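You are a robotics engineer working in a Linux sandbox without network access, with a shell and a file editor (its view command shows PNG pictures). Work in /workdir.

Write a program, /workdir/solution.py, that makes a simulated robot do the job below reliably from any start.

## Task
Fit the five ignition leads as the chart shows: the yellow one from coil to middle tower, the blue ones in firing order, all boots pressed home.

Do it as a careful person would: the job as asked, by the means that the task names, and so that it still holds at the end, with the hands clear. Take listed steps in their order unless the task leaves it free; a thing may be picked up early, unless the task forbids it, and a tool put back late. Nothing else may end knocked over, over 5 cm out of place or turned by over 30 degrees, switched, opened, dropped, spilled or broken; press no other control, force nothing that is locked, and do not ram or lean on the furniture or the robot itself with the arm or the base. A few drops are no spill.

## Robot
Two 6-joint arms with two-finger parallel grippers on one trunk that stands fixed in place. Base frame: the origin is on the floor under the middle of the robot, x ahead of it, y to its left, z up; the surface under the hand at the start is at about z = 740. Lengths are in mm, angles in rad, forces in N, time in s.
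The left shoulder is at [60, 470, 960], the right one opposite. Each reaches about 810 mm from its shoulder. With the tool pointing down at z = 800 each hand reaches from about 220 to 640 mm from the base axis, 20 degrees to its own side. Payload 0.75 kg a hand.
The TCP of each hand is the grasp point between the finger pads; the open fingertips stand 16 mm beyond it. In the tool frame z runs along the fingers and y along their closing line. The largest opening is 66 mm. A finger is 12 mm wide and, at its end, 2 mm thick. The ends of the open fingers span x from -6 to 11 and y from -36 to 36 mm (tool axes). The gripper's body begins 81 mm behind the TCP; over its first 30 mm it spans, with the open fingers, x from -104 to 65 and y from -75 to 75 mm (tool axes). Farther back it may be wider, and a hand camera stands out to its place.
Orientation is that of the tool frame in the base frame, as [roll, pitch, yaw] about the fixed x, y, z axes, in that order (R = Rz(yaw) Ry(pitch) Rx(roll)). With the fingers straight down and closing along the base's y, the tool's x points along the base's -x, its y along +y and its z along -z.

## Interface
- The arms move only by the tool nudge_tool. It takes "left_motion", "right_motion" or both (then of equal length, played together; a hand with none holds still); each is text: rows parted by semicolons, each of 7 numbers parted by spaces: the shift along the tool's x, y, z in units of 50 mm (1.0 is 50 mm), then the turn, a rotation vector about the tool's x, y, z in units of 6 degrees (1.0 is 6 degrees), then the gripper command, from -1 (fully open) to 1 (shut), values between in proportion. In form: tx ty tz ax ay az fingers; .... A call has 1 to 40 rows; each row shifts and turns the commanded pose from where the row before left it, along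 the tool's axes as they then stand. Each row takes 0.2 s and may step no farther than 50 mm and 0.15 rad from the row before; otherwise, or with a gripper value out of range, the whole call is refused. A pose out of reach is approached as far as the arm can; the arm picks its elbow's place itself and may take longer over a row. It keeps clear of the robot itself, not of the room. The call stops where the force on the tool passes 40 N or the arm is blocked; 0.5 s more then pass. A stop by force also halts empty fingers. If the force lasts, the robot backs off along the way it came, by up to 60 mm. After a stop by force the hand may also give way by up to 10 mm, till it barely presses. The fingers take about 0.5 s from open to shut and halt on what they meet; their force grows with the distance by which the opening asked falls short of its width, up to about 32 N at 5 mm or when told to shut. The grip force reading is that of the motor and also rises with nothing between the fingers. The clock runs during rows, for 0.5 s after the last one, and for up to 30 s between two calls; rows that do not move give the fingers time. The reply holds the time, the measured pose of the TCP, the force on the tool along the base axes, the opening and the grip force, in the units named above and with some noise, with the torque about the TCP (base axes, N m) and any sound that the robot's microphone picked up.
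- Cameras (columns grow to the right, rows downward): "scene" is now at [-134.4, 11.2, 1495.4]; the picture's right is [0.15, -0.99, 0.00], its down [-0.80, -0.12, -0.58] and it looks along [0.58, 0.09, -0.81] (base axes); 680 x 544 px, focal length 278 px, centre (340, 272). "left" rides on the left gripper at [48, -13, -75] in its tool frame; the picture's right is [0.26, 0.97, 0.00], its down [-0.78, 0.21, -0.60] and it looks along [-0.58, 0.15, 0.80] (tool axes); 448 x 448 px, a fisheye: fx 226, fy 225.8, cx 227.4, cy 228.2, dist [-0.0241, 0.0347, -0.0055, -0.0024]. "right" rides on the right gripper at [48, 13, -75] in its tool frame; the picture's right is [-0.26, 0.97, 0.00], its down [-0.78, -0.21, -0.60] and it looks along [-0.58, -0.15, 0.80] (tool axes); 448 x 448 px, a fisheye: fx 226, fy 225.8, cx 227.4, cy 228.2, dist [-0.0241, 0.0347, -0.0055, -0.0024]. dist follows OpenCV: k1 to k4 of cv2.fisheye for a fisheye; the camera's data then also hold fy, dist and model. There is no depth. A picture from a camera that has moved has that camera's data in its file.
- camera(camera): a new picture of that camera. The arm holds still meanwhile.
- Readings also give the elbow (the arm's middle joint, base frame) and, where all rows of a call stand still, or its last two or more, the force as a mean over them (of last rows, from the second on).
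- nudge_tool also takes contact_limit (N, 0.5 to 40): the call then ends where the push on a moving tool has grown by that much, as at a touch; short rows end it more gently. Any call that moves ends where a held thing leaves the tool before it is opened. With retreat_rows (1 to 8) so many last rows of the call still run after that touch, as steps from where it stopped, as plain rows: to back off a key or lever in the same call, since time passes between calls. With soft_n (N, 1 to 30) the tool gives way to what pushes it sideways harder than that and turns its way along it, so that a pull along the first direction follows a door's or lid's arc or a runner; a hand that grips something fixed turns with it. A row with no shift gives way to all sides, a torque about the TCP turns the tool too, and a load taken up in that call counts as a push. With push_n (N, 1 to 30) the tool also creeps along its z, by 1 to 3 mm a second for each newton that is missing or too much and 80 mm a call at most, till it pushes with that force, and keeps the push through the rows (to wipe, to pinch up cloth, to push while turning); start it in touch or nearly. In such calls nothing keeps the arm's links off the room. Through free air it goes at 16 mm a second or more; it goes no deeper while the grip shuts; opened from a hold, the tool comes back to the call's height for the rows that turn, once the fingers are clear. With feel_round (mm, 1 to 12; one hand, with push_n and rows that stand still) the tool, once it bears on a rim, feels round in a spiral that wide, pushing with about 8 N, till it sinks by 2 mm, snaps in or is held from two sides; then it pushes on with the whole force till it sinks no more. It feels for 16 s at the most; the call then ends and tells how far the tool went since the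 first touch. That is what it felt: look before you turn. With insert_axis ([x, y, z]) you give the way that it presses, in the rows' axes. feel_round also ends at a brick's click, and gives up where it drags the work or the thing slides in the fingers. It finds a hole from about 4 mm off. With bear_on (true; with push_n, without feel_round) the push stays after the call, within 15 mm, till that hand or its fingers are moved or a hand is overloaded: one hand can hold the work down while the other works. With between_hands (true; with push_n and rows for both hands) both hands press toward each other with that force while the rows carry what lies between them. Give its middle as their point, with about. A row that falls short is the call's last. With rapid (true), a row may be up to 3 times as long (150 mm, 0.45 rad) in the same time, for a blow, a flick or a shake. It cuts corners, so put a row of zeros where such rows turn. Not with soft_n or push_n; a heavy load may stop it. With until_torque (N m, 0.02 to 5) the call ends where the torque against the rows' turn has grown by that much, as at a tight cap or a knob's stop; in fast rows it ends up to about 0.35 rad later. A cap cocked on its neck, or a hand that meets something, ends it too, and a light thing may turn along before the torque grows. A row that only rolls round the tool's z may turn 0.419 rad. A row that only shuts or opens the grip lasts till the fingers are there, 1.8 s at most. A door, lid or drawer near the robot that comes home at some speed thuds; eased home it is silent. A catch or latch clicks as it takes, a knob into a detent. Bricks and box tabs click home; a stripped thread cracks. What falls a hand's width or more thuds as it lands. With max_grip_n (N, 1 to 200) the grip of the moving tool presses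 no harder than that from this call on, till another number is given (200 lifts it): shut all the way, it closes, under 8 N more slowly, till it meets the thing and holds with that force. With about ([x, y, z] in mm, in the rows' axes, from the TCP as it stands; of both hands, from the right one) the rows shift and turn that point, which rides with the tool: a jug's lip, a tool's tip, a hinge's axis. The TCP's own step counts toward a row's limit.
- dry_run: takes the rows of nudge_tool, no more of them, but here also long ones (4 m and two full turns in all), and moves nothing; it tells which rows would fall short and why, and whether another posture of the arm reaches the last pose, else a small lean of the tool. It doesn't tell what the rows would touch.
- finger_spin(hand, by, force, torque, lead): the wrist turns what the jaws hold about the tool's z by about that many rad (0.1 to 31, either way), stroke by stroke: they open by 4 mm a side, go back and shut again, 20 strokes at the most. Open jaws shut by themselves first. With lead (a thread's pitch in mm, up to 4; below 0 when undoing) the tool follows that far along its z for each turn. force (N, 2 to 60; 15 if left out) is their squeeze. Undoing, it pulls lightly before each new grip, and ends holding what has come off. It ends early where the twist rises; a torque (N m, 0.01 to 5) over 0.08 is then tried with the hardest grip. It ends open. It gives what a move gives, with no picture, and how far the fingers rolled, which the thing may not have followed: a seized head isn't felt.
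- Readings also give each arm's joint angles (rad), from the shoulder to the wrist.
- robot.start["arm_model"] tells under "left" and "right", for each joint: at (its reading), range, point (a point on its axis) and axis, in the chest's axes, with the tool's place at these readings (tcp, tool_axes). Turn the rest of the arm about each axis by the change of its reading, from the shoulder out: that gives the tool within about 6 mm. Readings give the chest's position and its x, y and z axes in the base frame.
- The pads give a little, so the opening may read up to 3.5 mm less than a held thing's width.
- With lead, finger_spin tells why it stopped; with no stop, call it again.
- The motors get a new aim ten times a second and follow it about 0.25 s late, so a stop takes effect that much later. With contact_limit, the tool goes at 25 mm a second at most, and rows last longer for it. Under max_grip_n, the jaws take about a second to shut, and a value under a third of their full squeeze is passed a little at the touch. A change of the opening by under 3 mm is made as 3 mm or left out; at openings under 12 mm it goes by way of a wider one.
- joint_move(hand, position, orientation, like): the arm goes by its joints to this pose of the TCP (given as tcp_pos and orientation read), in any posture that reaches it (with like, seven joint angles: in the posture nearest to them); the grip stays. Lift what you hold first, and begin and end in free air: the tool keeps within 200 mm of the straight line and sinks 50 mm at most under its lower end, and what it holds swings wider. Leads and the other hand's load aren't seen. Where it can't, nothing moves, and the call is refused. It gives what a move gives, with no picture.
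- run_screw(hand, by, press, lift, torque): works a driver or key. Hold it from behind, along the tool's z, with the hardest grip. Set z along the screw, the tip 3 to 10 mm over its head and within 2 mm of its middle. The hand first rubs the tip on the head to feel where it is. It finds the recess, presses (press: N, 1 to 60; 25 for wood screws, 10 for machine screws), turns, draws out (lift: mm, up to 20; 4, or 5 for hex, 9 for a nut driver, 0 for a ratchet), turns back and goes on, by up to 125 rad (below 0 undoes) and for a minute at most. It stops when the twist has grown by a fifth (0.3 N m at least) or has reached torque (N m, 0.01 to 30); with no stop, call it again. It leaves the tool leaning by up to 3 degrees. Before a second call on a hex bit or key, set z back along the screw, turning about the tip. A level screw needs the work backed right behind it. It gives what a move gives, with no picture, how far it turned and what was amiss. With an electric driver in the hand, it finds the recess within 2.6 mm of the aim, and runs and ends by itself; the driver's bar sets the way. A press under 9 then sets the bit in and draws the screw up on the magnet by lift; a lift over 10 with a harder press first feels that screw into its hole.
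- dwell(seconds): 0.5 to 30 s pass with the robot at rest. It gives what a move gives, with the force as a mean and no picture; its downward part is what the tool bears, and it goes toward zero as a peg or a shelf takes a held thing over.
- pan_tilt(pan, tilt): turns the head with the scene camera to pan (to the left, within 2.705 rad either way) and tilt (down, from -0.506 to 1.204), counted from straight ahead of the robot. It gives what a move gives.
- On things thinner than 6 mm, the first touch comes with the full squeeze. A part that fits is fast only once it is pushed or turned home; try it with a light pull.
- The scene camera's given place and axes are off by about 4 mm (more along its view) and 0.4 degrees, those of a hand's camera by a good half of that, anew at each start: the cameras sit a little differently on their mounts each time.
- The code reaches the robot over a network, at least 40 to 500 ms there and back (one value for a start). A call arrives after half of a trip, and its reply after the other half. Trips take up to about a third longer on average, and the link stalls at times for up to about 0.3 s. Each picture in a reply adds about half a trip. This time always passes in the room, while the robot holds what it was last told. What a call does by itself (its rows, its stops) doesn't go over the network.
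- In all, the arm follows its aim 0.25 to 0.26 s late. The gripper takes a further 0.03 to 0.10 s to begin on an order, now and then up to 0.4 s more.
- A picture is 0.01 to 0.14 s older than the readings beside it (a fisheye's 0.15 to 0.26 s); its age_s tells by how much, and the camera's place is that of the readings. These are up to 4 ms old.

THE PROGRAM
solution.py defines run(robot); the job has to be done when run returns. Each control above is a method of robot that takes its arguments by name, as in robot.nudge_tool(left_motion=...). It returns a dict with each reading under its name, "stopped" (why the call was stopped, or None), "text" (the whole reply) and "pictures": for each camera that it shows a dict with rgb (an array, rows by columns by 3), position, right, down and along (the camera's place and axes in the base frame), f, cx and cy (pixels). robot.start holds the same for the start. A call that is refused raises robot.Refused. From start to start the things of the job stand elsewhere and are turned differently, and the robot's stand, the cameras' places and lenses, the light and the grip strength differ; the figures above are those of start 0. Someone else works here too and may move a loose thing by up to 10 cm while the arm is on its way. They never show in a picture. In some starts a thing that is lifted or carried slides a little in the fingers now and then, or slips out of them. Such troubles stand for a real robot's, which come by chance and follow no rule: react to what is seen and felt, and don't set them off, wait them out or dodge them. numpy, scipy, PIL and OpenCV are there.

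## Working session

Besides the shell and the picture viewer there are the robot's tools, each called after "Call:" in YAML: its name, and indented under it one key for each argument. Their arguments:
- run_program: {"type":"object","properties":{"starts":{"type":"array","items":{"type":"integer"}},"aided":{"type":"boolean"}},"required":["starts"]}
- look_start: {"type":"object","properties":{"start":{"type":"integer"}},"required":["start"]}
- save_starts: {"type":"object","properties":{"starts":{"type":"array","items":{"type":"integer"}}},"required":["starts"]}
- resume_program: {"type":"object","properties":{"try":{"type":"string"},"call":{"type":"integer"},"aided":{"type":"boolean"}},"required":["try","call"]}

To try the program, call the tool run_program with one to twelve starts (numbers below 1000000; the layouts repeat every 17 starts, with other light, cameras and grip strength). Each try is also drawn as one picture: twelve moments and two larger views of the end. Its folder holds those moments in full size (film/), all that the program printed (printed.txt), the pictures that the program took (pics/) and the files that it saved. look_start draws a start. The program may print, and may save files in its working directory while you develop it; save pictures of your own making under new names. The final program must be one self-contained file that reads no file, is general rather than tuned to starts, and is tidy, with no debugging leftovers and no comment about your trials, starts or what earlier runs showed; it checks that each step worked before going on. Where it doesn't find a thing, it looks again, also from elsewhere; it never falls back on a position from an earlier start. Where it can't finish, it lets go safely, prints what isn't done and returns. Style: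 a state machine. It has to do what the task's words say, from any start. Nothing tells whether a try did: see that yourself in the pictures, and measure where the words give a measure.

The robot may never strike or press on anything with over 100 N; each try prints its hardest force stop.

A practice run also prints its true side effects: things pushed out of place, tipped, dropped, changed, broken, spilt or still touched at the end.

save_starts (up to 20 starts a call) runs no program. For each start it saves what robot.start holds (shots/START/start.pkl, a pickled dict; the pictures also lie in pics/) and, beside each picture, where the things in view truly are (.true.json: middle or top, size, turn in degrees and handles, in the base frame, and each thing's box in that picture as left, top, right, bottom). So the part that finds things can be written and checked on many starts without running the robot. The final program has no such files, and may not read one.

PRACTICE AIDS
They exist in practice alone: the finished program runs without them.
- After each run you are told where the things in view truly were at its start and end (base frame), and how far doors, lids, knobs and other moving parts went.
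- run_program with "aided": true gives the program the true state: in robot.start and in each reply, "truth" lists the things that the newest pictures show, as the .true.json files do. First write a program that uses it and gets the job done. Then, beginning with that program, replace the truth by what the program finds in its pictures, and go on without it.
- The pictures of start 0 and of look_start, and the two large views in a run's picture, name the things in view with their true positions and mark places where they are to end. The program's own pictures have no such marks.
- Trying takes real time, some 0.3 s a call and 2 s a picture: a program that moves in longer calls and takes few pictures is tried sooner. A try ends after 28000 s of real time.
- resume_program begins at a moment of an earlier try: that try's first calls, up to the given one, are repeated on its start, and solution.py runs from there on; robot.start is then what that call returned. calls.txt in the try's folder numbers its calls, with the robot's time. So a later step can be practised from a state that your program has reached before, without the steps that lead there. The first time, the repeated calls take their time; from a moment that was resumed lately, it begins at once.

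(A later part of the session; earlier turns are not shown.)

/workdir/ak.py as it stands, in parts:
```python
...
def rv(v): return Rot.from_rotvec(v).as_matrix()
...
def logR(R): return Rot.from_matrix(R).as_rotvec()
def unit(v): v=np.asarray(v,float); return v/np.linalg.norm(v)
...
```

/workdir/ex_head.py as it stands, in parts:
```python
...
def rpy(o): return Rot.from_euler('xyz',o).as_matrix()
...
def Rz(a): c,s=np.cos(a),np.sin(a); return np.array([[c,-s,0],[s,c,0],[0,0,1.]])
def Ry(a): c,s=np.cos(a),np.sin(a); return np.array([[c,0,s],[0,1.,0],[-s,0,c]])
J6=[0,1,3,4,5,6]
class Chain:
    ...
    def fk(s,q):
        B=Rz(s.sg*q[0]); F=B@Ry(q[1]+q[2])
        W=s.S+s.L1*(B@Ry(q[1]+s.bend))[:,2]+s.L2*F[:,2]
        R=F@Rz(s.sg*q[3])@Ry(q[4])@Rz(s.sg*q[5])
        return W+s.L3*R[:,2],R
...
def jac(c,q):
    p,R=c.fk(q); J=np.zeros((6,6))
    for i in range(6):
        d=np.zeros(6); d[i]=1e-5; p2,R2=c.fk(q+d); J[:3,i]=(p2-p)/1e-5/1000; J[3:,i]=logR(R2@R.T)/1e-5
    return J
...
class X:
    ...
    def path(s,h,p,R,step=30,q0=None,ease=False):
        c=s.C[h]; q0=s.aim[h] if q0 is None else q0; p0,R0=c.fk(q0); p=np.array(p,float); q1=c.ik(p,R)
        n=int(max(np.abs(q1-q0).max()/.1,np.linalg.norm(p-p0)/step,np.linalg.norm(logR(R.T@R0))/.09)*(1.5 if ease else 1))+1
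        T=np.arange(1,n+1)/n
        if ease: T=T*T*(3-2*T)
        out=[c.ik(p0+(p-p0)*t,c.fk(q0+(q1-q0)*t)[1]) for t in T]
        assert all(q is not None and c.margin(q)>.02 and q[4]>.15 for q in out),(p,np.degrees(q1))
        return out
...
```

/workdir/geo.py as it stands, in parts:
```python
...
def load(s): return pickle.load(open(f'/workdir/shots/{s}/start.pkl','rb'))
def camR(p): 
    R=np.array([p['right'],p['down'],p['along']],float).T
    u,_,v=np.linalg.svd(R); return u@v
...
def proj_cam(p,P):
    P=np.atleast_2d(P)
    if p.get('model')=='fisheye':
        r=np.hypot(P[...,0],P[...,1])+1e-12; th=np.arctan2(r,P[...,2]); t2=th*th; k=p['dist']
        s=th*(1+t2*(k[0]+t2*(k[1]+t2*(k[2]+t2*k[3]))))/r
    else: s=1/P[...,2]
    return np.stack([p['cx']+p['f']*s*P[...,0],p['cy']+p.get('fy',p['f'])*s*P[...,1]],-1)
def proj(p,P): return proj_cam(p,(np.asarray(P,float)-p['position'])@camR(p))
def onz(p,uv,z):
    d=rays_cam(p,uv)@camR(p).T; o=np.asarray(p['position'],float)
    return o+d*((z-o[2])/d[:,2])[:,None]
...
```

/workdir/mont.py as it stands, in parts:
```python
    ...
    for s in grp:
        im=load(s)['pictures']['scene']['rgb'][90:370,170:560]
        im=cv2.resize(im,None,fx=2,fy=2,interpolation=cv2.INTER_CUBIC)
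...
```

View /workdir/view/a.png

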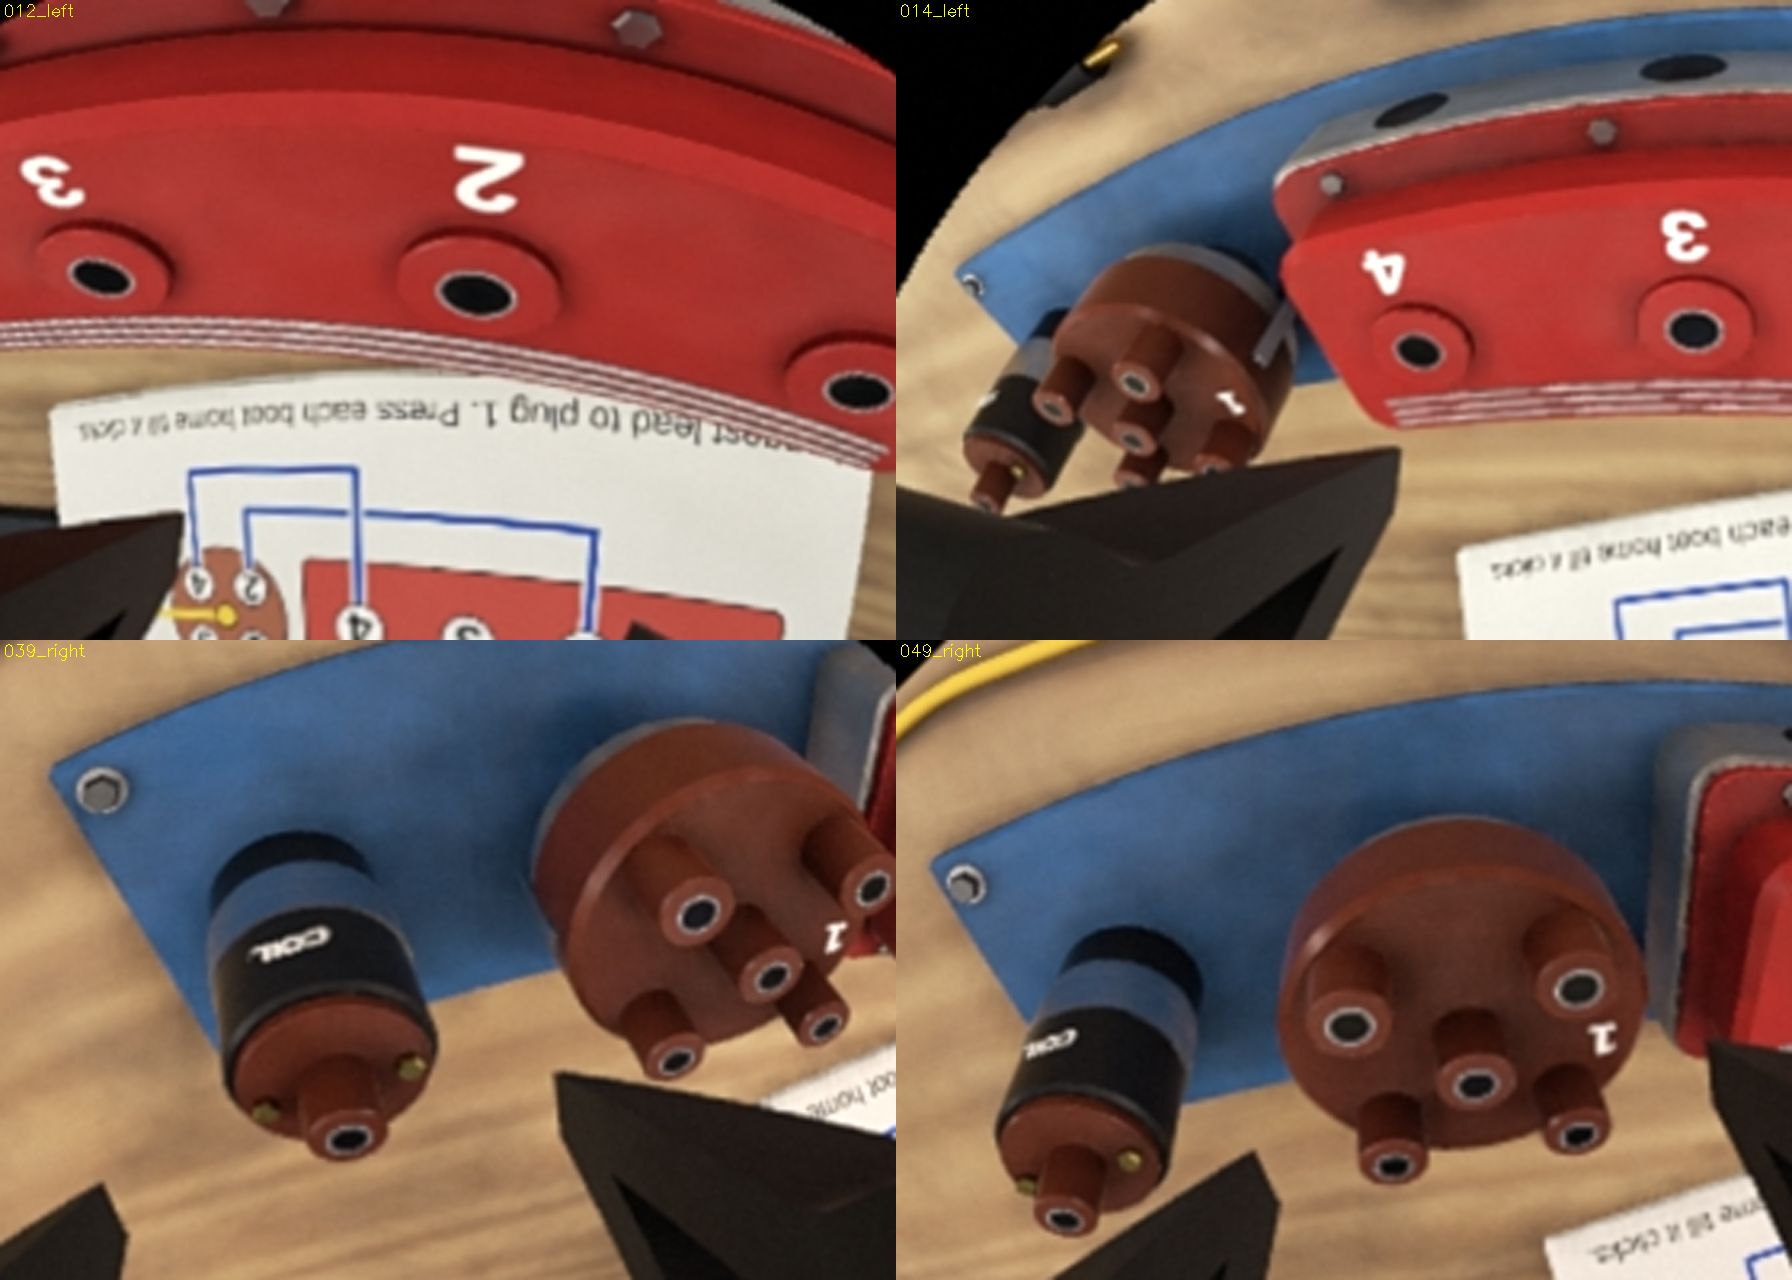

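```bash
cd /workdir; mkdir -p dev; cat > dev/e0.py <<'E'
import sys; sys.path.insert(0,'/workdir')
from geo import *
from ak import *
from scipy.optimize import least_squares
import itertools
np.set_printoptions(precision=2,suppress=True,linewidth=200)
BLACK,PALE,RED,BROWN,GREY,BLUE=(20,19,20),(150,140,142),(160,40,40),(115,52,42),(105,103,105),(50,92,140)
KIND={'well':((6.3,BLACK),(7.6,PALE),(11,RED)),'tower':((4.2,BLACK),(5.3,PALE),(8,BROWN)),'port':((11,BLACK),(14,GREY)),
      'foot':((7,(140,140,140)),(11,BLUE)),'bolt':((3.8,(125,110,110)),(6.5,RED))}
M={}
for i,y in enumerate((355,275,195,115)): M['P%d'%(i+1)]=('well',(0,y,819)); M['port%d'%(i+1)]=('port',(-55,y,765))
for n,(x,y) in dict(T1=(25,25),T3=(25,-25),T4=(-25,-25),T2=(-25,25),C=(0,0)).items(): M[n]=('tower',(x,y,836))
M['K']=('tower',(0,-110,846))
for i,y in enumerate((375,295,235,175,95)): M['b%d'%i]=('bolt',(-47,y,790))
for n,(x,y) in dict(NL=(-55,412),FL=(55,412),NR=(-55,-148),FR=(55,-148)).items(): M[n]=('foot',(x,y,750))
def template(kind,pitch):
    R=KIND[kind][-1][0]; n=int(R/pitch); r=np.hypot(*np.mgrid[-n:n+1,-n:n+1])*pitch
    T=np.zeros(r.shape+(3,)); T[:]=KIND[kind][-1][1]
    for rr,c in KIND[kind][-2::-1]: w=np.clip((rr-r)/pitch/2.5+.5,0,1)[...,None]; T=T*(1-w)+w*np.array(c)
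    m=(r<=R).astype(np.float32); T=(T-T[m>0].mean(0))*m[...,None]
    return (T/np.linalg.norm(T)).astype(np.float32),m
def patch(p,C,R,X,ax,n,pitch):
    g=np.arange(-n,n+1)*pitch; P=X+g[None,:,None]*ax[0]+g[:,None,None]*ax[1]
    uv=proj_cam(p,(P-C)@R).astype(np.float32)
    return cv2.remap(p['rgb'],uv[...,0],uv[...,1],cv2.INTER_CUBIC).astype(np.float32)
def axes(kind,Re): return (Re[:,1],Re[:,2]) if kind=='port' else (Re[:,0],Re[:,1])
def spots(p,C,R,kind,X,Re,reach,top=4):
    pitch=KIND[kind][-1][0]/18; T,m=template(kind,pitch); ax=axes(kind,Re); k=int(reach/pitch)+2
    I=patch(p,C,R,X,ax,k+len(m)//2,pitch); cc=lambda a,b: cv2.matchTemplate(np.ascontiguousarray(a),b,cv2.TM_CCORR)
    I-=I.mean((0,1))
    var=cc((I*I).sum(2),m)-sum(cc(I[...,c],m)**2 for c in range(3))/m.sum()
    S=cc(I,T)/np.sqrt(np.maximum(var,0)+m.sum()*25)
    pk=(S==cv2.dilate(S,np.ones((9,9))))&(S>.45); pk[[0,-1]]=False; pk[:,[0,-1]]=False
    out=[]
    for i,j in sorted(zip(*np.nonzero(pk)),key=lambda ij:-S[ij])[:top]:
        sub=lambda a,b,c:(a-c)/(2*(a-2*b+c)-1e-9)
        Q=X+pitch*((j-k+sub(*S[i,j-1:j+2]))*ax[0]+(i-k+sub(*S[i-1:i+2,j]))*ax[1])
        out.append((S[i,j],unit((Q-C)@R)))
    return out
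def visible(p,C,R,kind,X,Re):
    d=X-C; D=np.linalg.norm(d); n=np.cross(*axes(kind,Re)); n=-n if kind=='port' else n
    return (d@R)[2]/D>.45 and -(d@n)/D>.22 and KIND[kind][0][0]/D*226>2.5
def locate(p,C,R,E,Re,M,wide=True):
    W={n:(k,E+Re@np.array(x)) for n,(k,x) in M.items()}
    W={n:v for n,v in W.items() if visible(p,C,R,*v,Re)}
    if wide:
        cand=[(n,s,r) for n,(k,X) in W.items() for s,r in spots(p,C,R,k,X,Re,15+.16*np.linalg.norm(X-C)) if s>.55]
        if len(cand)<3: return None
        A=np.array([unit(W[n][1]-C) for n,s,r in cand]); B=np.array([r for n,s,r in cand]); S=np.array([s for n,s,r in cand]); best=(0,None)
        for i,j in itertools.combinations(range(len(cand)),2):
            if cand[i][0]==cand[j][0] or abs(np.arccos(min(1,A[i]@A[j]))-np.arccos(min(1,B[i]@B[j])))>.06: continue
            u,_,v=np.linalg.svd(A[[i,j]].T@B[[i,j]]+.02*R); Q=u@v
            if np.linalg.det(Q)<0 or np.linalg.norm(logR(Q@R.T))>.2: continue
            w=(S-.4)*np.exp(-(np.linalg.norm(A-B@Q.T,axis=1)/.035)**2)
            if w.sum()>best[0]: best=(w.sum(),w>.1)
        if best[1] is None: return None
        obs={c[0]:c[2] for c,ok in zip(cand,best[1]) if ok}
        C1,R1=pose(C,R,W,obs)
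    else: C1,R1=C,R
    for reach in (5,3):
        obs={}; sc={}
        for n,(k,X) in W.items():
            f=spots(p,C1,R1,k,X,Re,reach,1)
            if f and f[0][0]>.6: sc[n],obs[n]=f[0]
        if len(obs)<3: return None
        C1,R1=pose(C,R,W,obs)
    return C1,R1,obs,sc
def pose(C,R,W,obs):
    X=np.array([W[n][1] for n in obs]); B=np.array(list(obs.values()))
    def res(v):
        A=(X-C-v[:3])@(rv(v[3:]/100)@R); return np.r_[((A/np.linalg.norm(A,axis=1)[:,None]-B)*226/.5).ravel(),v[:3]/10,v[3:]/6]
    v=least_squares(res,np.zeros(6),loss='soft_l1').x
    return C+v[:3],rv(v[3:]/100)@R
def pics(d):
    L=pickle.load(open(d+'/log.pkl','rb'))
    return [(list(r['pictures'])[0],list(r['pictures'].values())[0],r['reading']) for k,r in L if k=='pic'],L[0][1]
def rough(p):
    a=p['rgb'].astype(int); m=(a[...,0]>2.3*a[...,1])&(a[...,0]>2.3*a[...,2])&(a[...,0]>90)
    n,lab,st,_=cv2.connectedComponentsWithStats(cv2.morphologyEx(m.astype(np.uint8),cv2.MORPH_OPEN,np.ones((3,3))))
    v,u=np.nonzero(lab==1+np.argmax(st[1:,4])); P=onz(p,np.c_[u,v],815)
    return np.array([np.percentile(P[:,0],97)-38,np.percentile(P[:,1],99)-387,0])
if __name__=='__main__':
    D=[]; ims=[]
    for s in range(4):
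        P,st=pics(f'/workdir/runs/010_start{s}'); E=rough(P[0][1]); print(s,E)
        for h,p,rd in P[1:]:
            C=np.array(p['position']); R=camR(p); r=locate(p,C,R,E,np.eye(3),M)
            if r is None: print(h,'none'); continue
            print(h,r[0]-C,np.degrees(logR(r[1]@R.T)),{k:round(float(v),2) for k,v in r[3].items()})
            D.append((s,h,p,rd,E,r))
    pickle.dump(D,open('/workdir/tmp/D.pkl','wb'))
E
time python3 dev/e0.py | cut -c1-260
```

```text
0 [ 507.88 -133.04    0.  ]
left [-16.16   0.04  -3.  ] [ 0.12 -1.12 -1.37] {'P1': 0.94, 'P4': 0.88, 'b0': 0.69, 'b1': 0.69, 'b2': 0.7, 'b3': 0.67, 'NL': 0.69}
left [-16.73  -2.71  -0.98] [ 0.63 -1.28 -1.82] {'P1': 0.94, 'port1': 0.93, 'P2': 0.93, 'port2': 0.9, 'P3': 0.9, 'port3': 0.9, 'P4': 0.87, 'b0': 0.68, 'b1': 0.6}
left none
left [-15.95  -4.45   3.01] [ 0.94  0.89 -1.85] {'P1': 0.95, 'P2': 0.96, 'P3': 0.95, 'P4': 0.92}
left [-19.08  -4.42  -2.89] [ 0.8  -2.41 -1.28] {'P1': 0.91, 'P2': 0.93, 'port2': 0.91, 'P3': 0.93, 'port3': 0.91, 'P4': 0.93, 'port4': 0.92, 'T4': 0.74, 'T2': 0.85, 'C': 0.75, 'b1': 0.62, 'b2': 0.7, 'b3': 0.72, 'b4': 0.63}
left [-12.66  -2.33   0.48] [ 0.42 -0.57 -1.1 ] {'port1': 0.93, 'P2': 0.89, 'port2': 0.92, 'P3': 0.9, 'port3': 0.93, 'port4': 0.93, 'b0': 0.68, 'b1': 0.68, 'b2': 0.62, 'b3': 0.64, 'b4': 0.62}
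left [-19.75  -5.28  -2.02] [ 1.08 -2.12 -1.59] {'P2': 0.93, 'P3': 0.93, 'P4': 0.92, 'T2': 0.83, 'C': 0.66}
left [-16.23  -4.62  -2.85] [ 0.42 -0.69 -0.85] {'P1': 0.92, 'P2': 0.84, 'P3': 0.76, 'P4': 0.65, 'b0': 0.63, 'FL': 0.67}
left [-16.19  -3.53   2.63] [ 0.74 -0.26 -1.8 ] {'P1': 0.69, 'port1': 0.92, 'P2': 0.71, 'port2': 0.91, 'port3': 0.92, 'port4': 0.93, 'b0': 0.62, 'b1': 0.62, 'b4': 0.65}
left none
right [-22.41   1.23   1.64] [ 1.33 -2.09 -2.26] {'P4': 0.85, 'T2': 0.78, 'b4': 0.62, 'NR': 0.77}
right [-20.61  -0.59   2.39] [ 2.54 -1.12 -1.39] {'T1': 0.68, 'T3': 0.75, 'T4': 0.86, 'T2': 0.81, 'C': 0.8, 'NR': 0.71}
right none
right none
right none
right [-21.96   0.64   1.42] [ 2.43 -1.39 -1.86] {'P3': 0.84, 'P4': 0.88, 'port4': 0.89, 'T1': 0.74, 'T3': 0.78, 'T4': 0.86, 'T2': 0.86, 'C': 0.82, 'b4': 0.68}
right [-24.84   2.96   0.83] [ 1.42 -1.72 -2.  ] {'P3': 0.84, 'P4': 0.87, 'port4': 0.84, 'T3': 0.66, 'T4': 0.77, 'T2': 0.79, 'C': 0.76, 'b3': 0.68, 'b4': 0.75, 'NR': 0.61}
right [-21.94  -0.58   0.78] [ 2.59 -0.85 -0.65] {'P2': 0.85, 'P3': 0.9, 'P4': 0.93, 'port4': 0.92, 'T2': 0.77, 'b4': 0.62}
right [-10.97  -7.09   7.36] [ 1.34  2.26 -1.86] {'P4': 0.67, 'NR': 0.74, 'FR': 0.62}
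right [-19.07   2.21   7.34] [ 2.02  1.15 -1.61] {'port1': 0.88, 'port2': 0.89, 'port3': 0.92, 'P4': 0.68, 'port4': 0.93, 'b2': 0.63, 'b3': 0.68}
right none
1 [ 491.98 -178.93    0.  ]
left [-31.91   5.37   1.89] [-0.7  -0.47 -2.54] {'P1': 0.93, 'b0': 0.77, 'b1': 0.73, 'b2': 0.71, 'b3': 0.67, 'NL': 0.62}
left [-33.     4.     3.79] [ 0.5  -0.21 -2.67] {'P1': 0.94, 'port1': 0.94, 'P2': 0.93, 'port2': 0.91, 'P3': 0.89, 'b0': 0.63, 'b1': 0.68, 'b2': 0.61}
left none
left none
left [-36.84   2.57   1.44] [ 0.83 -2.02 -2.21] {'P1': 0.9, 'P2': 0.95, 'P3': 0.95, 'P4': 0.92, 'T4': 0.71, 'T2': 0.81, 'C': 0.74, 'b1': 0.65, 'b2': 0.7, 'b3': 0.75, 'b4': 0.66}
left [-27.85   3.11   6.44] [ 0.11  0.4  -2.38] {'port1': 0.93, 'P2': 0.9, 'port2': 0.92, 'P3': 0.87, 'port3': 0.92, 'port4': 0.92, 'b0': 0.62, 'b1': 0.7, 'b2': 0.71}
left none
left [-30.76   1.7    0.43] [-0.24 -1.61 -1.76] {'P1': 0.9, 'P2': 0.83, 'P3': 0.74, 'P4': 0.62, 'b0': 0.62, 'FL': 0.61}
left [-33.59   2.61   7.36] [ 1.3   0.34 -2.01] {'port1': 0.95, 'port2': 0.94, 'port3': 0.94, 'P4': 0.65, 'port4': 0.95, 'b0': 0.66, 'b1': 0.63, 'b2': 0.64, 'b4': 0.68}
left none
right [-37.91  -2.93  -6.46] [ 6.16 -1.07 -0.97] {'P3': 0.81, 'P4': 0.88, 'K': 0.85, 'b4': 0.63}
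right [-34.97  -4.35   3.07] [ 3.34  0.59 -1.31] {'T1': 0.81, 'T3': 0.86, 'T4': 0.93, 'T2': 0.91, 'C': 0.89}
right none
right none
right none
right [-34.67  -3.36   2.17] [ 3.73  0.71 -1.01] {'P3': 0.88, 'P4': 0.92, 'T1': 0.83, 'T3': 0.84, 'T4': 0.93, 'T2': 0.92, 'C': 0.91, 'b4': 0.65}
right [-29.81  -0.95   3.08] [3.16 2.22 0.96] {'T1': 0.89, 'T3': 0.93, 'T4': 0.91, 'T2': 0.8, 'C': 0.95}
right [-34.98  -2.68   3.38] [4.49 1.28 0.26] {'P3': 0.87, 'P4': 0.92, 'T3': 0.82, 'T4': 0.88, 'T2': 0.89, 'C': 0.87, 'b3': 0.71, 'b4': 0.73}
right none
right none
right [-31.82  -4.06   3.46] [ 1.75  3.01 -1.36] {'port1': 0.95, 'port2': 0.95, 'port3': 0.95, 'P4': 0.7, 'port4': 0.91, 'b2': 0.63, 'b4': 0.61}
right none
2 [ 496.16 -129.23    0.  ]
left [-30.8    2.94   2.89] [-2.15  0.03 -0.29] {'P1': 0.94, 'P4': 0.89, 'b0': 0.7, 'b1': 0.72, 'b2': 0.69, 'b3': 0.62}
left [-31.05   2.24   2.67] [-1.43  0.32 -0.09] {'P1': 0.93, 'port1': 0.91, 'P2': 0.94, 'port2': 0.89, 'P3': 0.89, 'P4': 0.89, 'b0': 0.65, 'b1': 0.62}
left none
left none
left [-33.09   1.79   1.67] [-1.19 -0.03 -0.23] {'P1': 0.9, 'P2': 0.94, 'P3': 0.95, 'P4': 0.93, 'T1': 0.67, 'T4': 0.72, 'T2': 0.81, 'C': 0.73, 'b1': 0.6, 'b2': 0.63, 'b3': 0.64, 'b4': 0.64}
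left [-31.06   1.65   5.07] [-1.63  0.83 -0.53] {'port1': 0.93, 'P2': 0.9, 'port2': 0.92, 'P3': 0.89, 'port3': 0.93, 'port4': 0.93, 'b0': 0.6, 'b1': 0.65, 'b4': 0.66}
left none
left [-28.68   4.31   0.24] [-1.67 -0.89  0.81] {'P1': 0.92, 'P2': 0.84, 'P3': 0.76, 'P4': 0.64, 'b0': 0.63, 'FL': 0.63}
left [-32.22   3.04   3.54] [-0.54  1.61  0.26] {'P1': 0.66, 'port1': 0.93, 'port2': 0.92, 'port3': 0.93, 'port4': 0.93, 'b1': 0.64, 'b2': 0.68, 'b3': 0.61, 'b4': 0.65}
left none
right [-35.48  -3.68  -5.66] [ 3.53 -1.76  1.91] {'P3': 0.79, 'P4': 0.87, 'K': 0.78, 'b4': 0.62}
right [-35.3   -1.74   3.97] [ 0.83 -0.44  2.15] {'T1': 0.7, 'T4': 0.9, 'T2': 0.87, 'C': 0.84}
right none
right none
right none
right [-35.32  -0.87   3.96] [ 1.08 -0.9   1.98] {'P2': 0.82, 'P3': 0.87, 'P4': 0.91, 'T1': 0.77, 'T3': 0.79, 'T4': 0.9, 'T2': 0.9, 'C': 0.87, 'b4': 0.62}
right [-34.11  -1.3    4.91] [ 1.93 -0.73  2.27] {'P3': 0.87, 'P4': 0.89, 'T1': 0.77, 'T3': 0.77, 'T4': 0.84, 'T2': 0.84, 'C': 0.82, 'b3': 0.69, 'b4': 0.7}
right none
right [-26.27  -6.55   1.52] [ 1.16 -1.94  1.38] {'P4': 0.7, 'T4': 0.61, 'NR': 0.65, 'FR': 0.64}
right [-32.89   0.72   7.51] [0.26 1.09 2.06] {'port1': 0.92, 'port2': 0.93, 'port3': 0.94, 'P4': 0.68, 'port4': 0.94, 'b2': 0.66, 'b3': 0.69}
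right none
3 [ 569.2  -176.02    0.  ]
left [ 1.72 11.49  1.74] [ 1.33  2.05 -0.52] {'P1': 0.87, 'port1': 0.93, 'port3': 0.9, 'port4': 0.87, 'b0': 0.73}
left [4.23 9.52 3.65] [2.37 2.02 0.96] {'P1': 0.87, 'port1': 0.95, 'port2': 0.94, 'port3': 0.92, 'port4': 0.91, 'b1': 0.63, 'b2': 0.61, 'b3': 0.61}
left [ 9.54 13.28  4.28] [ 1.54 -0.1   1.  ] {'P1': 0.91, 'P2': 0.9, 'P3': 0.86, 'b0': 0.61}
left [ 8.42 10.92  3.38] [ 1.75 -0.29  1.66] {'P1': 0.88, 'port1': 0.95, 'P2': 0.91, 'port2': 0.93, 'P3': 0.87, 'port3': 0.93, 'P4': 0.83, 'b1': 0.64, 'b2': 0.64}
left [ 4.14 10.07  1.76] [2.25 1.56 0.6 ] {'P1': 0.86, 'port1': 0.94, 'P2': 0.88, 'port2': 0.93, 'P3': 0.87, 'port3': 0.93, 'port4': 0.93, 'b0': 0.65, 'b1': 0.63, 'b2': 0.68, 'b3': 0.63}
left [-1.03  5.94 -1.21] [2.76 0.68 0.66] {'P1': 0.81, 'port1': 0.9, 'P2': 0.83, 'port2': 0.91, 'P3': 0.82, 'port3': 0.92, 'b3': 0.61}
left [ 5.36 10.83  0.23] [ 2.05 -0.19  1.64] {'P1': 0.85, 'P2': 0.9, 'port2': 0.93, 'P3': 0.89, 'port3': 0.93, 'P4': 0.88, 'port4': 0.95, 'b2': 0.64}
left [-2.81  2.39 -1.54] [-0.21  0.97 -1.42] {'P1': 0.87, 'P2': 0.81, 'P3': 0.72, 'b0': 0.68, 'b2': 0.61, 'NL': 0.64}
left [ 7.75 10.37  1.01] [ 1.74 -1.75  1.59] {'port1': 0.95, 'port2': 0.94, 'port3': 0.95, 'port4': 0.95, 'b2': 0.66}
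left none
right [0.07 4.61 1.88] [-2.14 -0.19  0.14] {'port3': 0.88, 'port4': 0.92, 'b4': 0.61}
right [-2.4   6.72 -2.92] [-0.57 -0.97 -0.  ] {'P4': 0.86, 'port4': 0.94, 'T2': 0.81, 'K': 0.66}
right [0.26 4.59 3.68] [ 1.53 -1.39  1.22] {'T4': 0.9, 'T2': 0.84, 'C': 0.83, 'K': 0.67}
right none
right [-4.98  9.53  1.77] [-0.91 -2.98 -0.15] {'P3': 0.84, 'P4': 0.89, 'port4': 0.94, 'T4': 0.83, 'T2': 0.86}
right [-5.37  6.87 -0.06] [-1.47 -1.68 -0.25] {'port2': 0.9, 'port3': 0.93, 'port4': 0.94, 'T4': 0.86, 'T2': 0.86, 'C': 0.82}
right [-10.47   4.96   3.66] [-3.05 -1.41 -1.05] {'P4': 0.95, 'T4': 0.65, 'T2': 0.91, 'C': 0.95, 'b2': 0.62, 'b3': 0.63, 'b4': 0.64}
right [-7.2   6.79 -0.43] [-1.95 -1.93 -0.78] {'P2': 0.84, 'P3': 0.85, 'port3': 0.92, 'P4': 0.9, 'port4': 0.94, 'T4': 0.81}
right [-4.29  7.82  2.38] [-0.62 -2.57 -0.05] {'P1': 0.76, 'P2': 0.86, 'port2': 0.92, 'P3': 0.88, 'port3': 0.94, 'P4': 0.88, 'port4': 0.94, 'T2': 0.78, 'C': 0.61}
right [-7.62  7.34  1.54] [-1.26  0.91  1.1 ] {'P3': 0.65, 'P4': 0.71, 'T4': 0.63}
right [-0.41  7.34  4.46] [-0.9  -1.87  0.28] {'port1': 0.95, 'port2': 0.94, 'port3': 0.68, 'port4': 0.96, 'b4': 0.62}
right none
real	0m25.554s
user	0m25.629s
sys	0m0.341s
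```

```bash
cd /workdir; cat > dev/e1.py <<'E'
from e0 import *
D=[]
E0={0:(526,-131,0),1:(525,-178,0),2:(529,-129,0),3:(570,-183,0)}
for s in range(4):
    P,st=pics(f'/workdir/runs/010_start{s}'); E=np.array(E0[s],float)
    for h,p,rd in P[1:]:
        C=np.array(p['position']); R=camR(p); r=locate(p,C,R,E,np.eye(3),M)
        if r is not None and len(r[2])>=4: D.append((s,h,p,rd,E,r))
pickle.dump(D,open('/workdir/tmp/D.pkl','wb'))
names=list(M); X0=np.array([M[n][1] for n in names],float)
sig={'well':.25,'tower':.25,'port':.3,'bolt':.7,'foot':.7}
from scipy.sparse import lil_matrix
def res(v,show=False):
    X=X0+v[:X0.size].reshape(-1,3); V=v[X0.size:].reshape(-1,6); r=[]; err={}
    for (s,h,p,rd,E,(C,R,obs,sc)),w in zip(D,V):
        A=(X[[names.index(n) for n in obs]]+E-C-w[:3])@(rv(w[3:]/100)@R); e=(A/np.linalg.norm(A,axis=1)[:,None]-np.array(list(obs.values())))*226
        r+=list((e/np.array([sig[M[n][0]] for n in obs])[:,None]).ravel())+list(w/30)
        for n,x in zip(obs,e): err.setdefault(n,[]).append(np.linalg.norm(x))
    g=lambda n:X[names.index(n)]
    r+=list((g('C')-(0,0,836))*10)+list((g('P1')-g('P4')-(0,240,0))*10)+[(g('T1')[2]+g('T3')[2]-g('T2')[2]-g('T4')[2])*10]+list(v[:X0.size]/30)
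    if show:
        for n,x in zip(names,X): print(n,x,len(err.get(n,[])),np.round(np.median(err.get(n,[0])),2),np.round(np.max(err.get(n,[0])),2))
    return np.array(r)
s=least_squares(res,np.zeros(X0.size+6*len(D)),loss='soft_l1',max_nfev=25); res(s.x,True)
E
cd dev; time python3 e1.py
```

```text
P1 [ -0.04 354.69 818.16] 27 0.03 0.12
port1 [-55.89 354.64 764.3 ] 23 0.05 0.16
P2 [ -0.06 274.56 818.2 ] 33 0.04 0.13
port2 [-55.83 274.68 764.16] 29 0.07 0.15
P3 [ -0.1  194.6  818.19] 40 0.05 0.17
port3 [-55.66 194.63 764.16] 36 0.08 0.29
P4 [ -0.05 114.69 818.16] 49 0.05 0.21
port4 [-55.64 114.81 764.28] 31 0.07 0.24
T1 [ 24.65  24.66 835.93] 14 0.07 0.21
T3 [ 24.71 -24.68 835.89] 14 0.06 0.18
T4 [-24.64 -24.68 835.85] 30 0.06 0.17
T2 [-24.76  24.68 835.97] 32 0.06 0.15
C [  0.   0. 836.] 27 0.05 0.17
K [   4.35 -111.73  848.22] 6 0.02 0.06
b0 [-47.79 374.57 788.29] 22 0.17 0.71
b1 [-47.5  294.64 787.99] 21 0.24 0.72
b2 [-47.67 234.47 788.27] 23 0.25 0.6
b3 [-47.55 174.56 788.29] 18 0.34 0.73
b4 [-47.69  94.79 788.7 ] 22 0.27 0.58
NL [-55.43 413.36 747.51] 3 0.06 0.13
FL [ 56.69 414.93 753.56] 3 0.03 0.06
NR [ -54.6  -148.81  747.04] 5 0.07 0.29
FR [  55. -148.  750.] 0 0.0 0
real	0m53.385s
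user	0m56.985s
sys	0m1.175s
```

```bash
cd /workdir; cat > dev/e2.py <<'E'
from e0 import *
for i in range(4): y=354.6-80*i; M['P%d'%(i+1)]=('well',(0,y,818.1)); M['port%d'%(i+1)]=('port',(-55.7,y,764.2))
for n,(x,y) in dict(T1=(1,1),T3=(1,-1),T4=(-1,-1),T2=(-1,1),C=(0,0)).items(): M[n]=('tower',(x*24.7,y*24.7,836))
for i,y in enumerate((374.6,294.6,234.6,174.6,94.6)): M['b%d'%i]=('bolt',(-47.6,y,788.3))
for n in ('K','FL','FR','NL','NR'): M.pop(n)
if __name__=='__main__':
  E0={0:(526,-131,0),1:(525,-178,0),2:(529,-129,0),3:(570,-183,0)}
  D=[]
  for s in range(4):
    P,st=pics(f'/workdir/runs/010_start{s}'); E=np.array(E0[s],float); L=[]
    for h,p,rd in P[1:]:
        C=np.array(p['position']); R=camR(p); r=locate(p,C,R,E,np.eye(3),M)
        if r is None or len(r[2])<4: continue
        D.append((s,h,p,rd,E,r))
        C,R=r[:2]; X=E+(0,-110,846)
        if visible(p,C,R,'tower',X,np.eye(3)):
            f=spots(p,C,R,'tower',X,np.eye(3),15,1)
            if f and f[0][0]>.65: d=R@f[0][1]; L.append((C-E,d)); print(s,h,f[0][0],C-E+d*(846-C[2])/d[2],d)
    if len(L)>1:
        A=sum(np.eye(3)-np.outer(d,d) for c,d in L); b=sum((np.eye(3)-np.outer(d,d))@c for c,d in L); print('K',np.linalg.solve(A,b))
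  pickle.dump(D,open('/workdir/tmp/D.pkl','wb'))
E
cd dev; time python3 e2.py
```

```text
0 right 0.6659111 [   7.11 -112.11  846.  ] [ 0.8  -0.12 -0.59]
0 right 0.6515418 [   7.08 -112.95  846.  ] [ 0.64 -0.56 -0.52]
K [   5.91 -111.93  846.92]
1 right 0.85751855 [   7.79 -112.69  846.  ] [ 0.62 -0.07 -0.78]
1 right 0.87358487 [   7.68 -111.96  846.  ] [ 0.79 -0.1  -0.6 ]
1 right 0.7297002 [   9.8 -116.5  846. ] [ 0.67 -0.68 -0.29]
1 right 0.8170671 [   7.27 -113.4   846.  ] [ 0.64 -0.55 -0.54]
1 right 0.78046656 [   6.37 -113.26  846.  ] [ 0.49 -0.65 -0.59]
K [   5.73 -112.1   847.56]
2 right 0.81759125 [   7.59 -112.02  846.  ] [ 0.8  -0.11 -0.59]
2 right 0.8601643 [   9.02 -112.98  846.  ] [ 0.85 -0.24 -0.48]
2 right 0.75321656 [   7.23 -113.62  846.  ] [ 0.65 -0.55 -0.52]
2 right 0.6952291 [   6.19 -113.17  846.  ] [ 0.48 -0.61 -0.63]
K [   4.94 -111.66  847.95]
3 right 0.89361805 [   5.35 -114.4   846.  ] [ 0.1  -0.65 -0.75]
real	0m23.331s
user	0m22.792s
sys	0m0.993s
```

```bash
cd /workdir; cat > dev/k1.py <<'E'
from e2 import *
D=pickle.load(open('/workdir/tmp/D.pkl','rb'))
st=load(0); CH={h:Chain(st['arm_model'][h],np.array(st['chest position'])) for h in ('left','right')}
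def grav(c,q):
    B=Rz(c.sg*q[0]); F=B@Ry(q[1]+q[2]); El=c.S+c.L1*(B@Ry(q[1]+c.bend))[:,2]; W=El+c.L2*F[:,2]; G=F@Rz(c.sg*q[3]); R=G@Ry(q[4])@Rz(c.sg*q[5])
    ms=[(.8,(c.S+El)/2+.2*(El-c.S)),(.75,El*.45+W*.55),(.95,W+R@np.array([-5,0,80.]))]
    ax=[(c.S,np.array([0,0,c.sg]),0),(c.S,B[:,1],0),(El,B[:,1],1),(W,c.sg*F[:,2],2),(W,G[:,1],2),(W,c.sg*R[:,2],2)]
    return np.array([sum(np.cross(x-p,[0,0,-9.81*m])@a for m,x in ms[k:])/1000 for p,a,k in ax])
def setup(s):
    O=[]
    for ss,h,p,rd,E,(C,R,obs,sc) in D:
        if ss!=s: continue
        q=np.array(rd[h+'_joint angles'])[J6]; pt,Rt=np.array(rd[h+'_tcp_pos']),rpy(rd[h+'_orientation'])
        O.append(dict(h=h,q=q,e=q-rd['aim'][h],pt=pt,Rt=Rt,mc=Rt.T@(np.array(p['position'])-pt),mR=Rt.T@camR(p),g=grav(CH[h],q),X=np.array([M[n][1] for n in obs]),B=np.array(list(obs.values())),sg=np.array([.5 if n[0]=='b' else .15 for n in obs]),E=E,C=C,R=R))
    return O
def campose(o,a,extra):
    c=CH[o['h']]; p0,R0=c.fk(o['q']); p1,R1=c.fk(o['q']+np.radians(a[:6]+extra))
    p=o['pt']+p1-p0; R=R1@R0.T@o['Rt']
    return p+R@(o['mc']+a[6:9]),R@rv(np.radians(a[9:12]))@o['mR']
if __name__=='__main__':
  for mode in ('off','grav','grav+dir'):
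   print('=====',mode)
   for s in range(4):
    O=setup(s)
    def res(v,show=False):
        r=[]; out=[]
        for o in O:
            a=v[3:27] if o['h']=='left' else v[27:51]
            ex=(a[12:18]*o['g'] if 'grav' in mode else 0)+(a[18:24]*np.sign(o['e']) if 'dir' in mode else 0)
            C,R=campose(o,a,ex); A=(o['X']@Rz(np.radians(v[2])).T+o['E']+(v[0],v[1],0)-C)@R
            e=(A/np.linalg.norm(A,axis=1)[:,None]-o['B'])*226; r+=list((e/.5).ravel()); out.append(np.sqrt((e**2).sum(1).mean()))
        pr=np.r_[[3]*6,[2]*3,[.3]*3,[.01,.3,.5,1,1,1],[.3]*6]
        if show: print(s,'E',v[:3],'rms px',np.array(out).round(1)); [print('   ',a[:6],a[6:12],a[12:18],a[18:]) for a in (v[3:27],v[27:51])]
        return np.r_[r,v[:3]/20,v[3:27]/pr,v[27:51]/pr]
    res(least_squares(res,np.zeros(51),max_nfev=12).x,True)
  print(O[2]['g'],O[12]['g'])
E
cd dev; time python3 k1.py
```

```text
===== off
0 E [0.59 2.63 0.18] rms px [0.5 0.4 0.4 0.3 0.4 0.3 0.4 0.6 0.4 0.5 0.2 0.3 0.4 0.3 0.5 0.2]
    [ 0.22 -0.1   0.24 -1.01 -0.57 -0.63] [-0.06  0.11  1.5  -0.23 -0.34  0.01] [-0. -0.  0. -0. -0.  0.] [-0. -0. -0. -0. -0.  0.]
    [-0.17  0.01 -0.    0.89 -0.95  1.56] [ 0.08  1.78 -3.61 -0.2  -0.43 -0.03] [0. 0. 0. 0. 0. 0.] [0. 0. 0. 0. 0. 0.]
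1 E [2.76 0.72 0.17] rms px [0.3 0.3 0.2 0.3 0.2 0.4 0.5 0.2 0.4 0.3 0.2 0.3 0.3 0.2 0.2 0.4 0.2]
    [-0.05 -0.25  0.15 -0.3  -0.49 -2.17] [ 1.11  1.11 -1.71 -0.12 -0.32 -0.01] [ 0. -0. -0.  0.  0. -0.] [ 0. -0. -0. -0.  0.  0.]
    [-1.47 -0.42  0.29  4.36 -1.07 -2.22] [-0.62  0.82 -0.72 -0.43 -0.19 -0.04] [0. 0. 0. 0. 0. 0.] [0. 0. 0. 0. 0. 0.]
2 E [ 1.88 -0.61  0.23] rms px [0.3 0.2 0.3 0.3 0.3 0.3 0.6 0.3 0.4 0.3 0.5 0.3 0.2 0.3 0.6 0.4]
    [-0.57 -0.06 -0.31  1.51 -0.64 -0.88] [ 2.78 -0.11 -0.3  -0.03 -0.17  0.  ] [ 0.  0. -0. -0. -0. -0.] [ 0.  0. -0.  0. -0.  0.]
    [-0.44 -0.18 -0.27  1.05 -1.14 -2.95] [ 2.33 -0.22 -2.34 -0.23 -0.1  -0.02] [0. 0. 0. 0. 0. 0.] [0. 0. 0. 0. 0. 0.]
3 E [-0.46  5.13  0.44] rms px [0.3 0.5 0.4 0.2 0.4 0.3 0.4 0.6 0.5 0.3 0.3 0.5 0.2 0.3 0.2]
    [-0.29 -0.2   0.12 -0.16  2.55 -0.2 ] [-0.42  0.21  0.96 -0.1  -0.09  0.01] [-0.  0.  0. -0.  0.  0.] [ 0. -0.  0.  0. -0. -0.]
    [ 1.1   0.3  -0.37 -2.25  1.29  1.46] [-2.17 -0.26 -2.24 -0.19 -0.21  0.01] [0. 0. 0. 0. 0. 0.] [0. 0. 0. 0. 0. 0.]
===== grav
0 E [0.26 1.76 0.19] rms px [0.4 0.2 0.4 0.3 0.3 0.3 0.2 0.5 0.3 0.3 0.3 0.3 0.4 0.3 0.5 0.2]
    [ 0.26 -0.82  1.16 -1.01 -0.6  -0.5 ] [ 0.38 -0.46  1.97 -0.25 -0.19  0.02] [-0.    0.08 -0.24 -0.63 -0.03  0.01] [ 0.  0. -0. -0.  0. -0.]
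    [-0.1  -0.14 -0.44  1.02 -1.06  1.58] [ 0.66  0.34 -2.88  0.   -0.36  0.  ] [-0.    0.    0.13 -0.51 -0.27  0.01] [0. 0. 0. 0. 0. 0.]
1 E [2.67 0.73 0.16] rms px [0.3 0.3 0.1 0.3 0.2 0.4 0.5 0.2 0.4 0.2 0.3 0.3 0.3 0.2 0.2 0.4 0.2]
    [-0.05 -0.7   0.43 -0.29 -0.57 -2.21] [ 1.21  1.   -1.02 -0.17 -0.34 -0.01] [ 0.    0.04 -0.03  0.13  0.07  0.  ] [-0. -0.  0. -0. -0.  0.]
    [-1.47 -0.45  0.25  4.37 -1.1  -2.2 ] [-0.56  0.95 -0.67 -0.39 -0.2  -0.05] [ 0.    0.    0.02 -0.1  -0.09  0.01] [0. 0. 0. 0. 0. 0.]
2 E [ 1.67 -0.64  0.21] rms px [0.3 0.2 0.3 0.3 0.3 0.3 0.6 0.3 0.1 0.2 0.3 0.2 0.2 0.2 0.4 0.3]
    [-0.55 -0.33 -0.15  1.51 -0.69 -0.92] [ 2.78 -0.08  0.15 -0.06 -0.2   0.  ] [-0.    0.02 -0.02  0.15  0.09  0.01] [ 0.  0. -0. -0. -0. -0.]
    [-0.32  0.11 -0.31  1.21 -1.09 -2.91] [ 2.95 -1.78 -2.5  -0.15 -0.1   0.02] [-0.   -0.01 -0.07 -0.69  0.05  0.01] [0. 0. 0. 0. 0. 0.]
3 E [-0.18  5.71  0.46] rms px [0.3 0.4 0.3 0.3 0.3 0.2 0.3 0.6 0.2 0.3 0.3 0.4 0.2 0.2 0.2]
    [-0.34 -0.3   0.14 -0.19  2.57 -0.18] [-0.24  0.13  0.65 -0.11 -0.   -0.  ] [-0.    0.01 -0.01 -0.19 -0.31 -0.  ] [-0. -0. -0. -0. -0. -0.]
    [ 1.14  0.51 -0.09 -2.24  1.41  1.53] [-1.92 -0.28 -2.9  -0.19 -0.18  0.01] [-0.    0.   -0.14 -0.46 -0.13  0.  ] [0. 0. 0. 0. 0. 0.]
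===== grav+dir
0 E [1.31 2.31 0.23] rms px [0.4 0.2 0.2 0.3 0.3 0.3 0.2 0.5 0.3 0.3 0.2 0.2 0.4 0.2 0.3 0.2]
    [ 0.16 -1.    1.2  -0.98 -0.67 -0.57] [ 0.38 -0.51  2.45 -0.3  -0.2   0.02] [ 0.    0.1  -0.24 -0.62  0.04  0.01] [ 0.01  0.01 -0.    0.    0.01  0.02]
    [-0.14 -0.05 -1.06  1.13 -1.16  1.46] [ 0.55  0.21 -2.1   0.06 -0.37  0.01] [-0.   -0.    0.26 -0.87 -0.25 -0.  ] [ 0.04 -0.02 -0.01  0.01 -0.01  0.01]
1 E [2.23 0.29 0.08] rms px [0.3 0.3 0.1 0.2 0.2 0.4 0.5 0.2 0.4 0.2 0.2 0.3 0.3 0.2 0.2 0.3 0.2]
    [ 0.   -0.8   0.28 -0.29 -0.74 -2.24] [ 1.31  0.79 -0.07 -0.28 -0.3   0.01] [-0.    0.02  0.05  0.16  0.02  0.  ] [ 0.01 -0.02 -0.   -0.01  0.06  0.02]
    [-1.49 -0.34 -0.12  4.39 -1.07 -2.18] [-0.32  0.9  -0.98 -0.42 -0.25 -0.04] [ 0.   -0.01  0.14 -0.14 -0.2   0.01] [-0.01 -0.02 -0.   -0.03 -0.02 -0.01]
2 E [ 2.13 -1.08  0.16] rms px [0.3 0.2 0.3 0.3 0.3 0.2 0.5 0.3 0.2 0.1 0.3 0.2 0.2 0.2 0.4 0.3]
    [-0.62 -0.38 -0.18  1.55 -0.73 -1.02] [ 2.67 -0.42  0.5  -0.08 -0.13  0.01] [-0.    0.03 -0.03  0.01  0.15  0.01] [ 0.03 -0.   -0.    0.02  0.01  0.01]
    [-0.36  0.11 -0.12  1.23 -1.04 -2.97] [ 2.73 -2.11 -2.54 -0.16 -0.04  0.02] [-0.   -0.01 -0.15 -0.6   0.25  0.01] [ 0.    0.    0.    0.02 -0.01  0.06]
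3 E [-0.31  5.72  0.43] rms px [0.3 0.3 0.3 0.2 0.3 0.2 0.3 0.6 0.2 0.2 0.2 0.4 0.2 0.2 0.3]
    [-0.35 -0.44  0.11 -0.19  2.52 -0.2 ] [-0.2   0.03  0.83 -0.13  0.05 -0.  ] [-0.    0.02  0.02 -0.33 -0.38 -0.  ] [ 0.    0.01 -0.01  0.    0.01 -0.02]
    [ 1.2   0.27  0.51 -2.36  1.19  1.62] [-2.03 -0.26 -2.38 -0.1  -0.23  0.01] [ 0.    0.02 -0.25 -0.23  0.31  0.  ] [-0.03  0.    0.06  0.04  0.17  0.03]
[ 0.    7.4   3.52  0.34 -0.2   0.  ] [ 0.    9.27  4.09  0.03  0.09 -0.  ]
real	0m7.036s
user	0m13.031s
sys	0m0.076s
```

```bash
cd /workdir
cat > dev/f1.py <<'E'
from k1 import *
import glob
for s in range(4):
  L=pickle.load(open(f'/workdir/runs/010_start{s}/log.pkl','rb'))
  for h in ('left','right'):
    T=[];Ee=[];G=[]
    for k,r in L:
        if k!='go': continue
        q=np.array(r[h+'_joint angles'])[J6]; e=q-r['aim'][h]
        if np.abs(e).max()>.05: continue
        T.append(jac(CH[h],q).T@np.r_[r[h+'_contact_force'],r[h+'_wrist_torque']]); Ee.append(e); G.append(grav(CH[h],q))
    T,Ee,G=map(np.array,(T,Ee,G))
    out=[]
    for j in range(6):
        A=np.c_[Ee[:,j],G[:,j] if j else 0*G[:,j],np.ones(len(T))]; c=np.linalg.lstsq(A,T[:,j],rcond=None)[0]; out.append(np.r_[c,np.std(A@c-T[:,j])])
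    print(s,h,'K',np.array(out)[:,0].round(0),'g',np.array(out)[:,1],'res',np.array(out)[:,3])
    print('    e min',np.degrees(Ee.min(0)),'max',np.degrees(Ee.max(0)))
E
cd dev; python3 f1.py; grep -h "^r t" ../runs/00[678]_start0/printed.txt | cut -c1-150 | tail -42
```

```text
0 left K [-14.  49. 314.  -2. -43.   0.] g [ 0.   -0.29 -1.03 -1.43  3.14 -5.57] res [0.81 1.01 1.66 0.28 1.54 0.04]
    e min [-0.56 -0.74 -0.87 -0.11 -0.56 -0.96] max [0.2  1.92 0.63 0.97 0.5  0.39]
0 right K [ 91.  58.  90.   2. 154.   2.] g [ 0.    0.15  0.17 -0.89 -2.87 -6.28] res [0.93 1.16 2.86 0.3  1.85 0.03]
    e min [-0.33 -0.63 -0.8   0.04 -0.35 -0.96] max [0.37 2.19 0.75 0.72 0.7  0.43]
1 left K [-17.  29. 199.   9. -40.  -0.] g [ -0.    -0.29   2.54  -0.79   4.47 -11.17] res [0.75 0.88 1.66 0.17 1.52 0.04]
    e min [-0.82 -0.87 -0.78 -0.58 -0.43 -1.45] max [0.3  1.66 0.73 0.97 0.66 0.67]
1 right K [111.  -9. 393.  13.  18.  -1.] g [ 0.    0.21 -2.46 -0.84 -9.58 -4.37] res [0.66 1.2  2.14 0.28 2.05 0.04]
    e min [-0.14 -0.56 -1.11 -0.72 -0.42 -0.66] max [0.3  2.41 0.75 0.7  0.9  0.75]
2 left K [-17.  64. 278.  -1.  67.   0.] g [-0.   -0.3  -0.28 -0.93  2.71 -8.33] res [0.74 1.05 1.77 0.24 1.42 0.03]
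    e min [-0.67 -0.63 -0.57  0.05 -0.43 -1.08] max [0.36 1.91 0.72 1.28 0.45 0.21]
2 right K [140.  68. 343. -16. 217.  -2.] g [ 0.    0.27 -1.6  -0.85 -3.96 -9.63] res [0.89 1.12 2.64 0.3  1.94 0.03]
    e min [-0.67 -0.87 -0.52 -0.27 -0.3  -1.08] max [0.23 1.86 0.59 0.8  0.58 0.66]
3 left K [-68.  46. 268.   9.   6.  -1.] g [ 0.   -0.18  1.08 -1.19  6.4  -3.29] res [0.67 1.3  1.72 0.25 1.65 0.04]
    e min [-0.16 -0.97 -0.8  -0.42 -0.44 -0.56] max [0.38 2.02 0.95 0.78 0.85 0.61]
3 right K [ 84.  12. 251.  13. -71.  -0.] g [ 0.    0.05  0.17 -0.98 -5.61 -9.35] res [0.83 1.17 2.29 0.28 1.66 0.03]
    e min [-0.33 -0.63 -1.47 -0.23 -0.95 -0.84] max [0.26 2.38 0.72 0.96 0.86 0.46]
```

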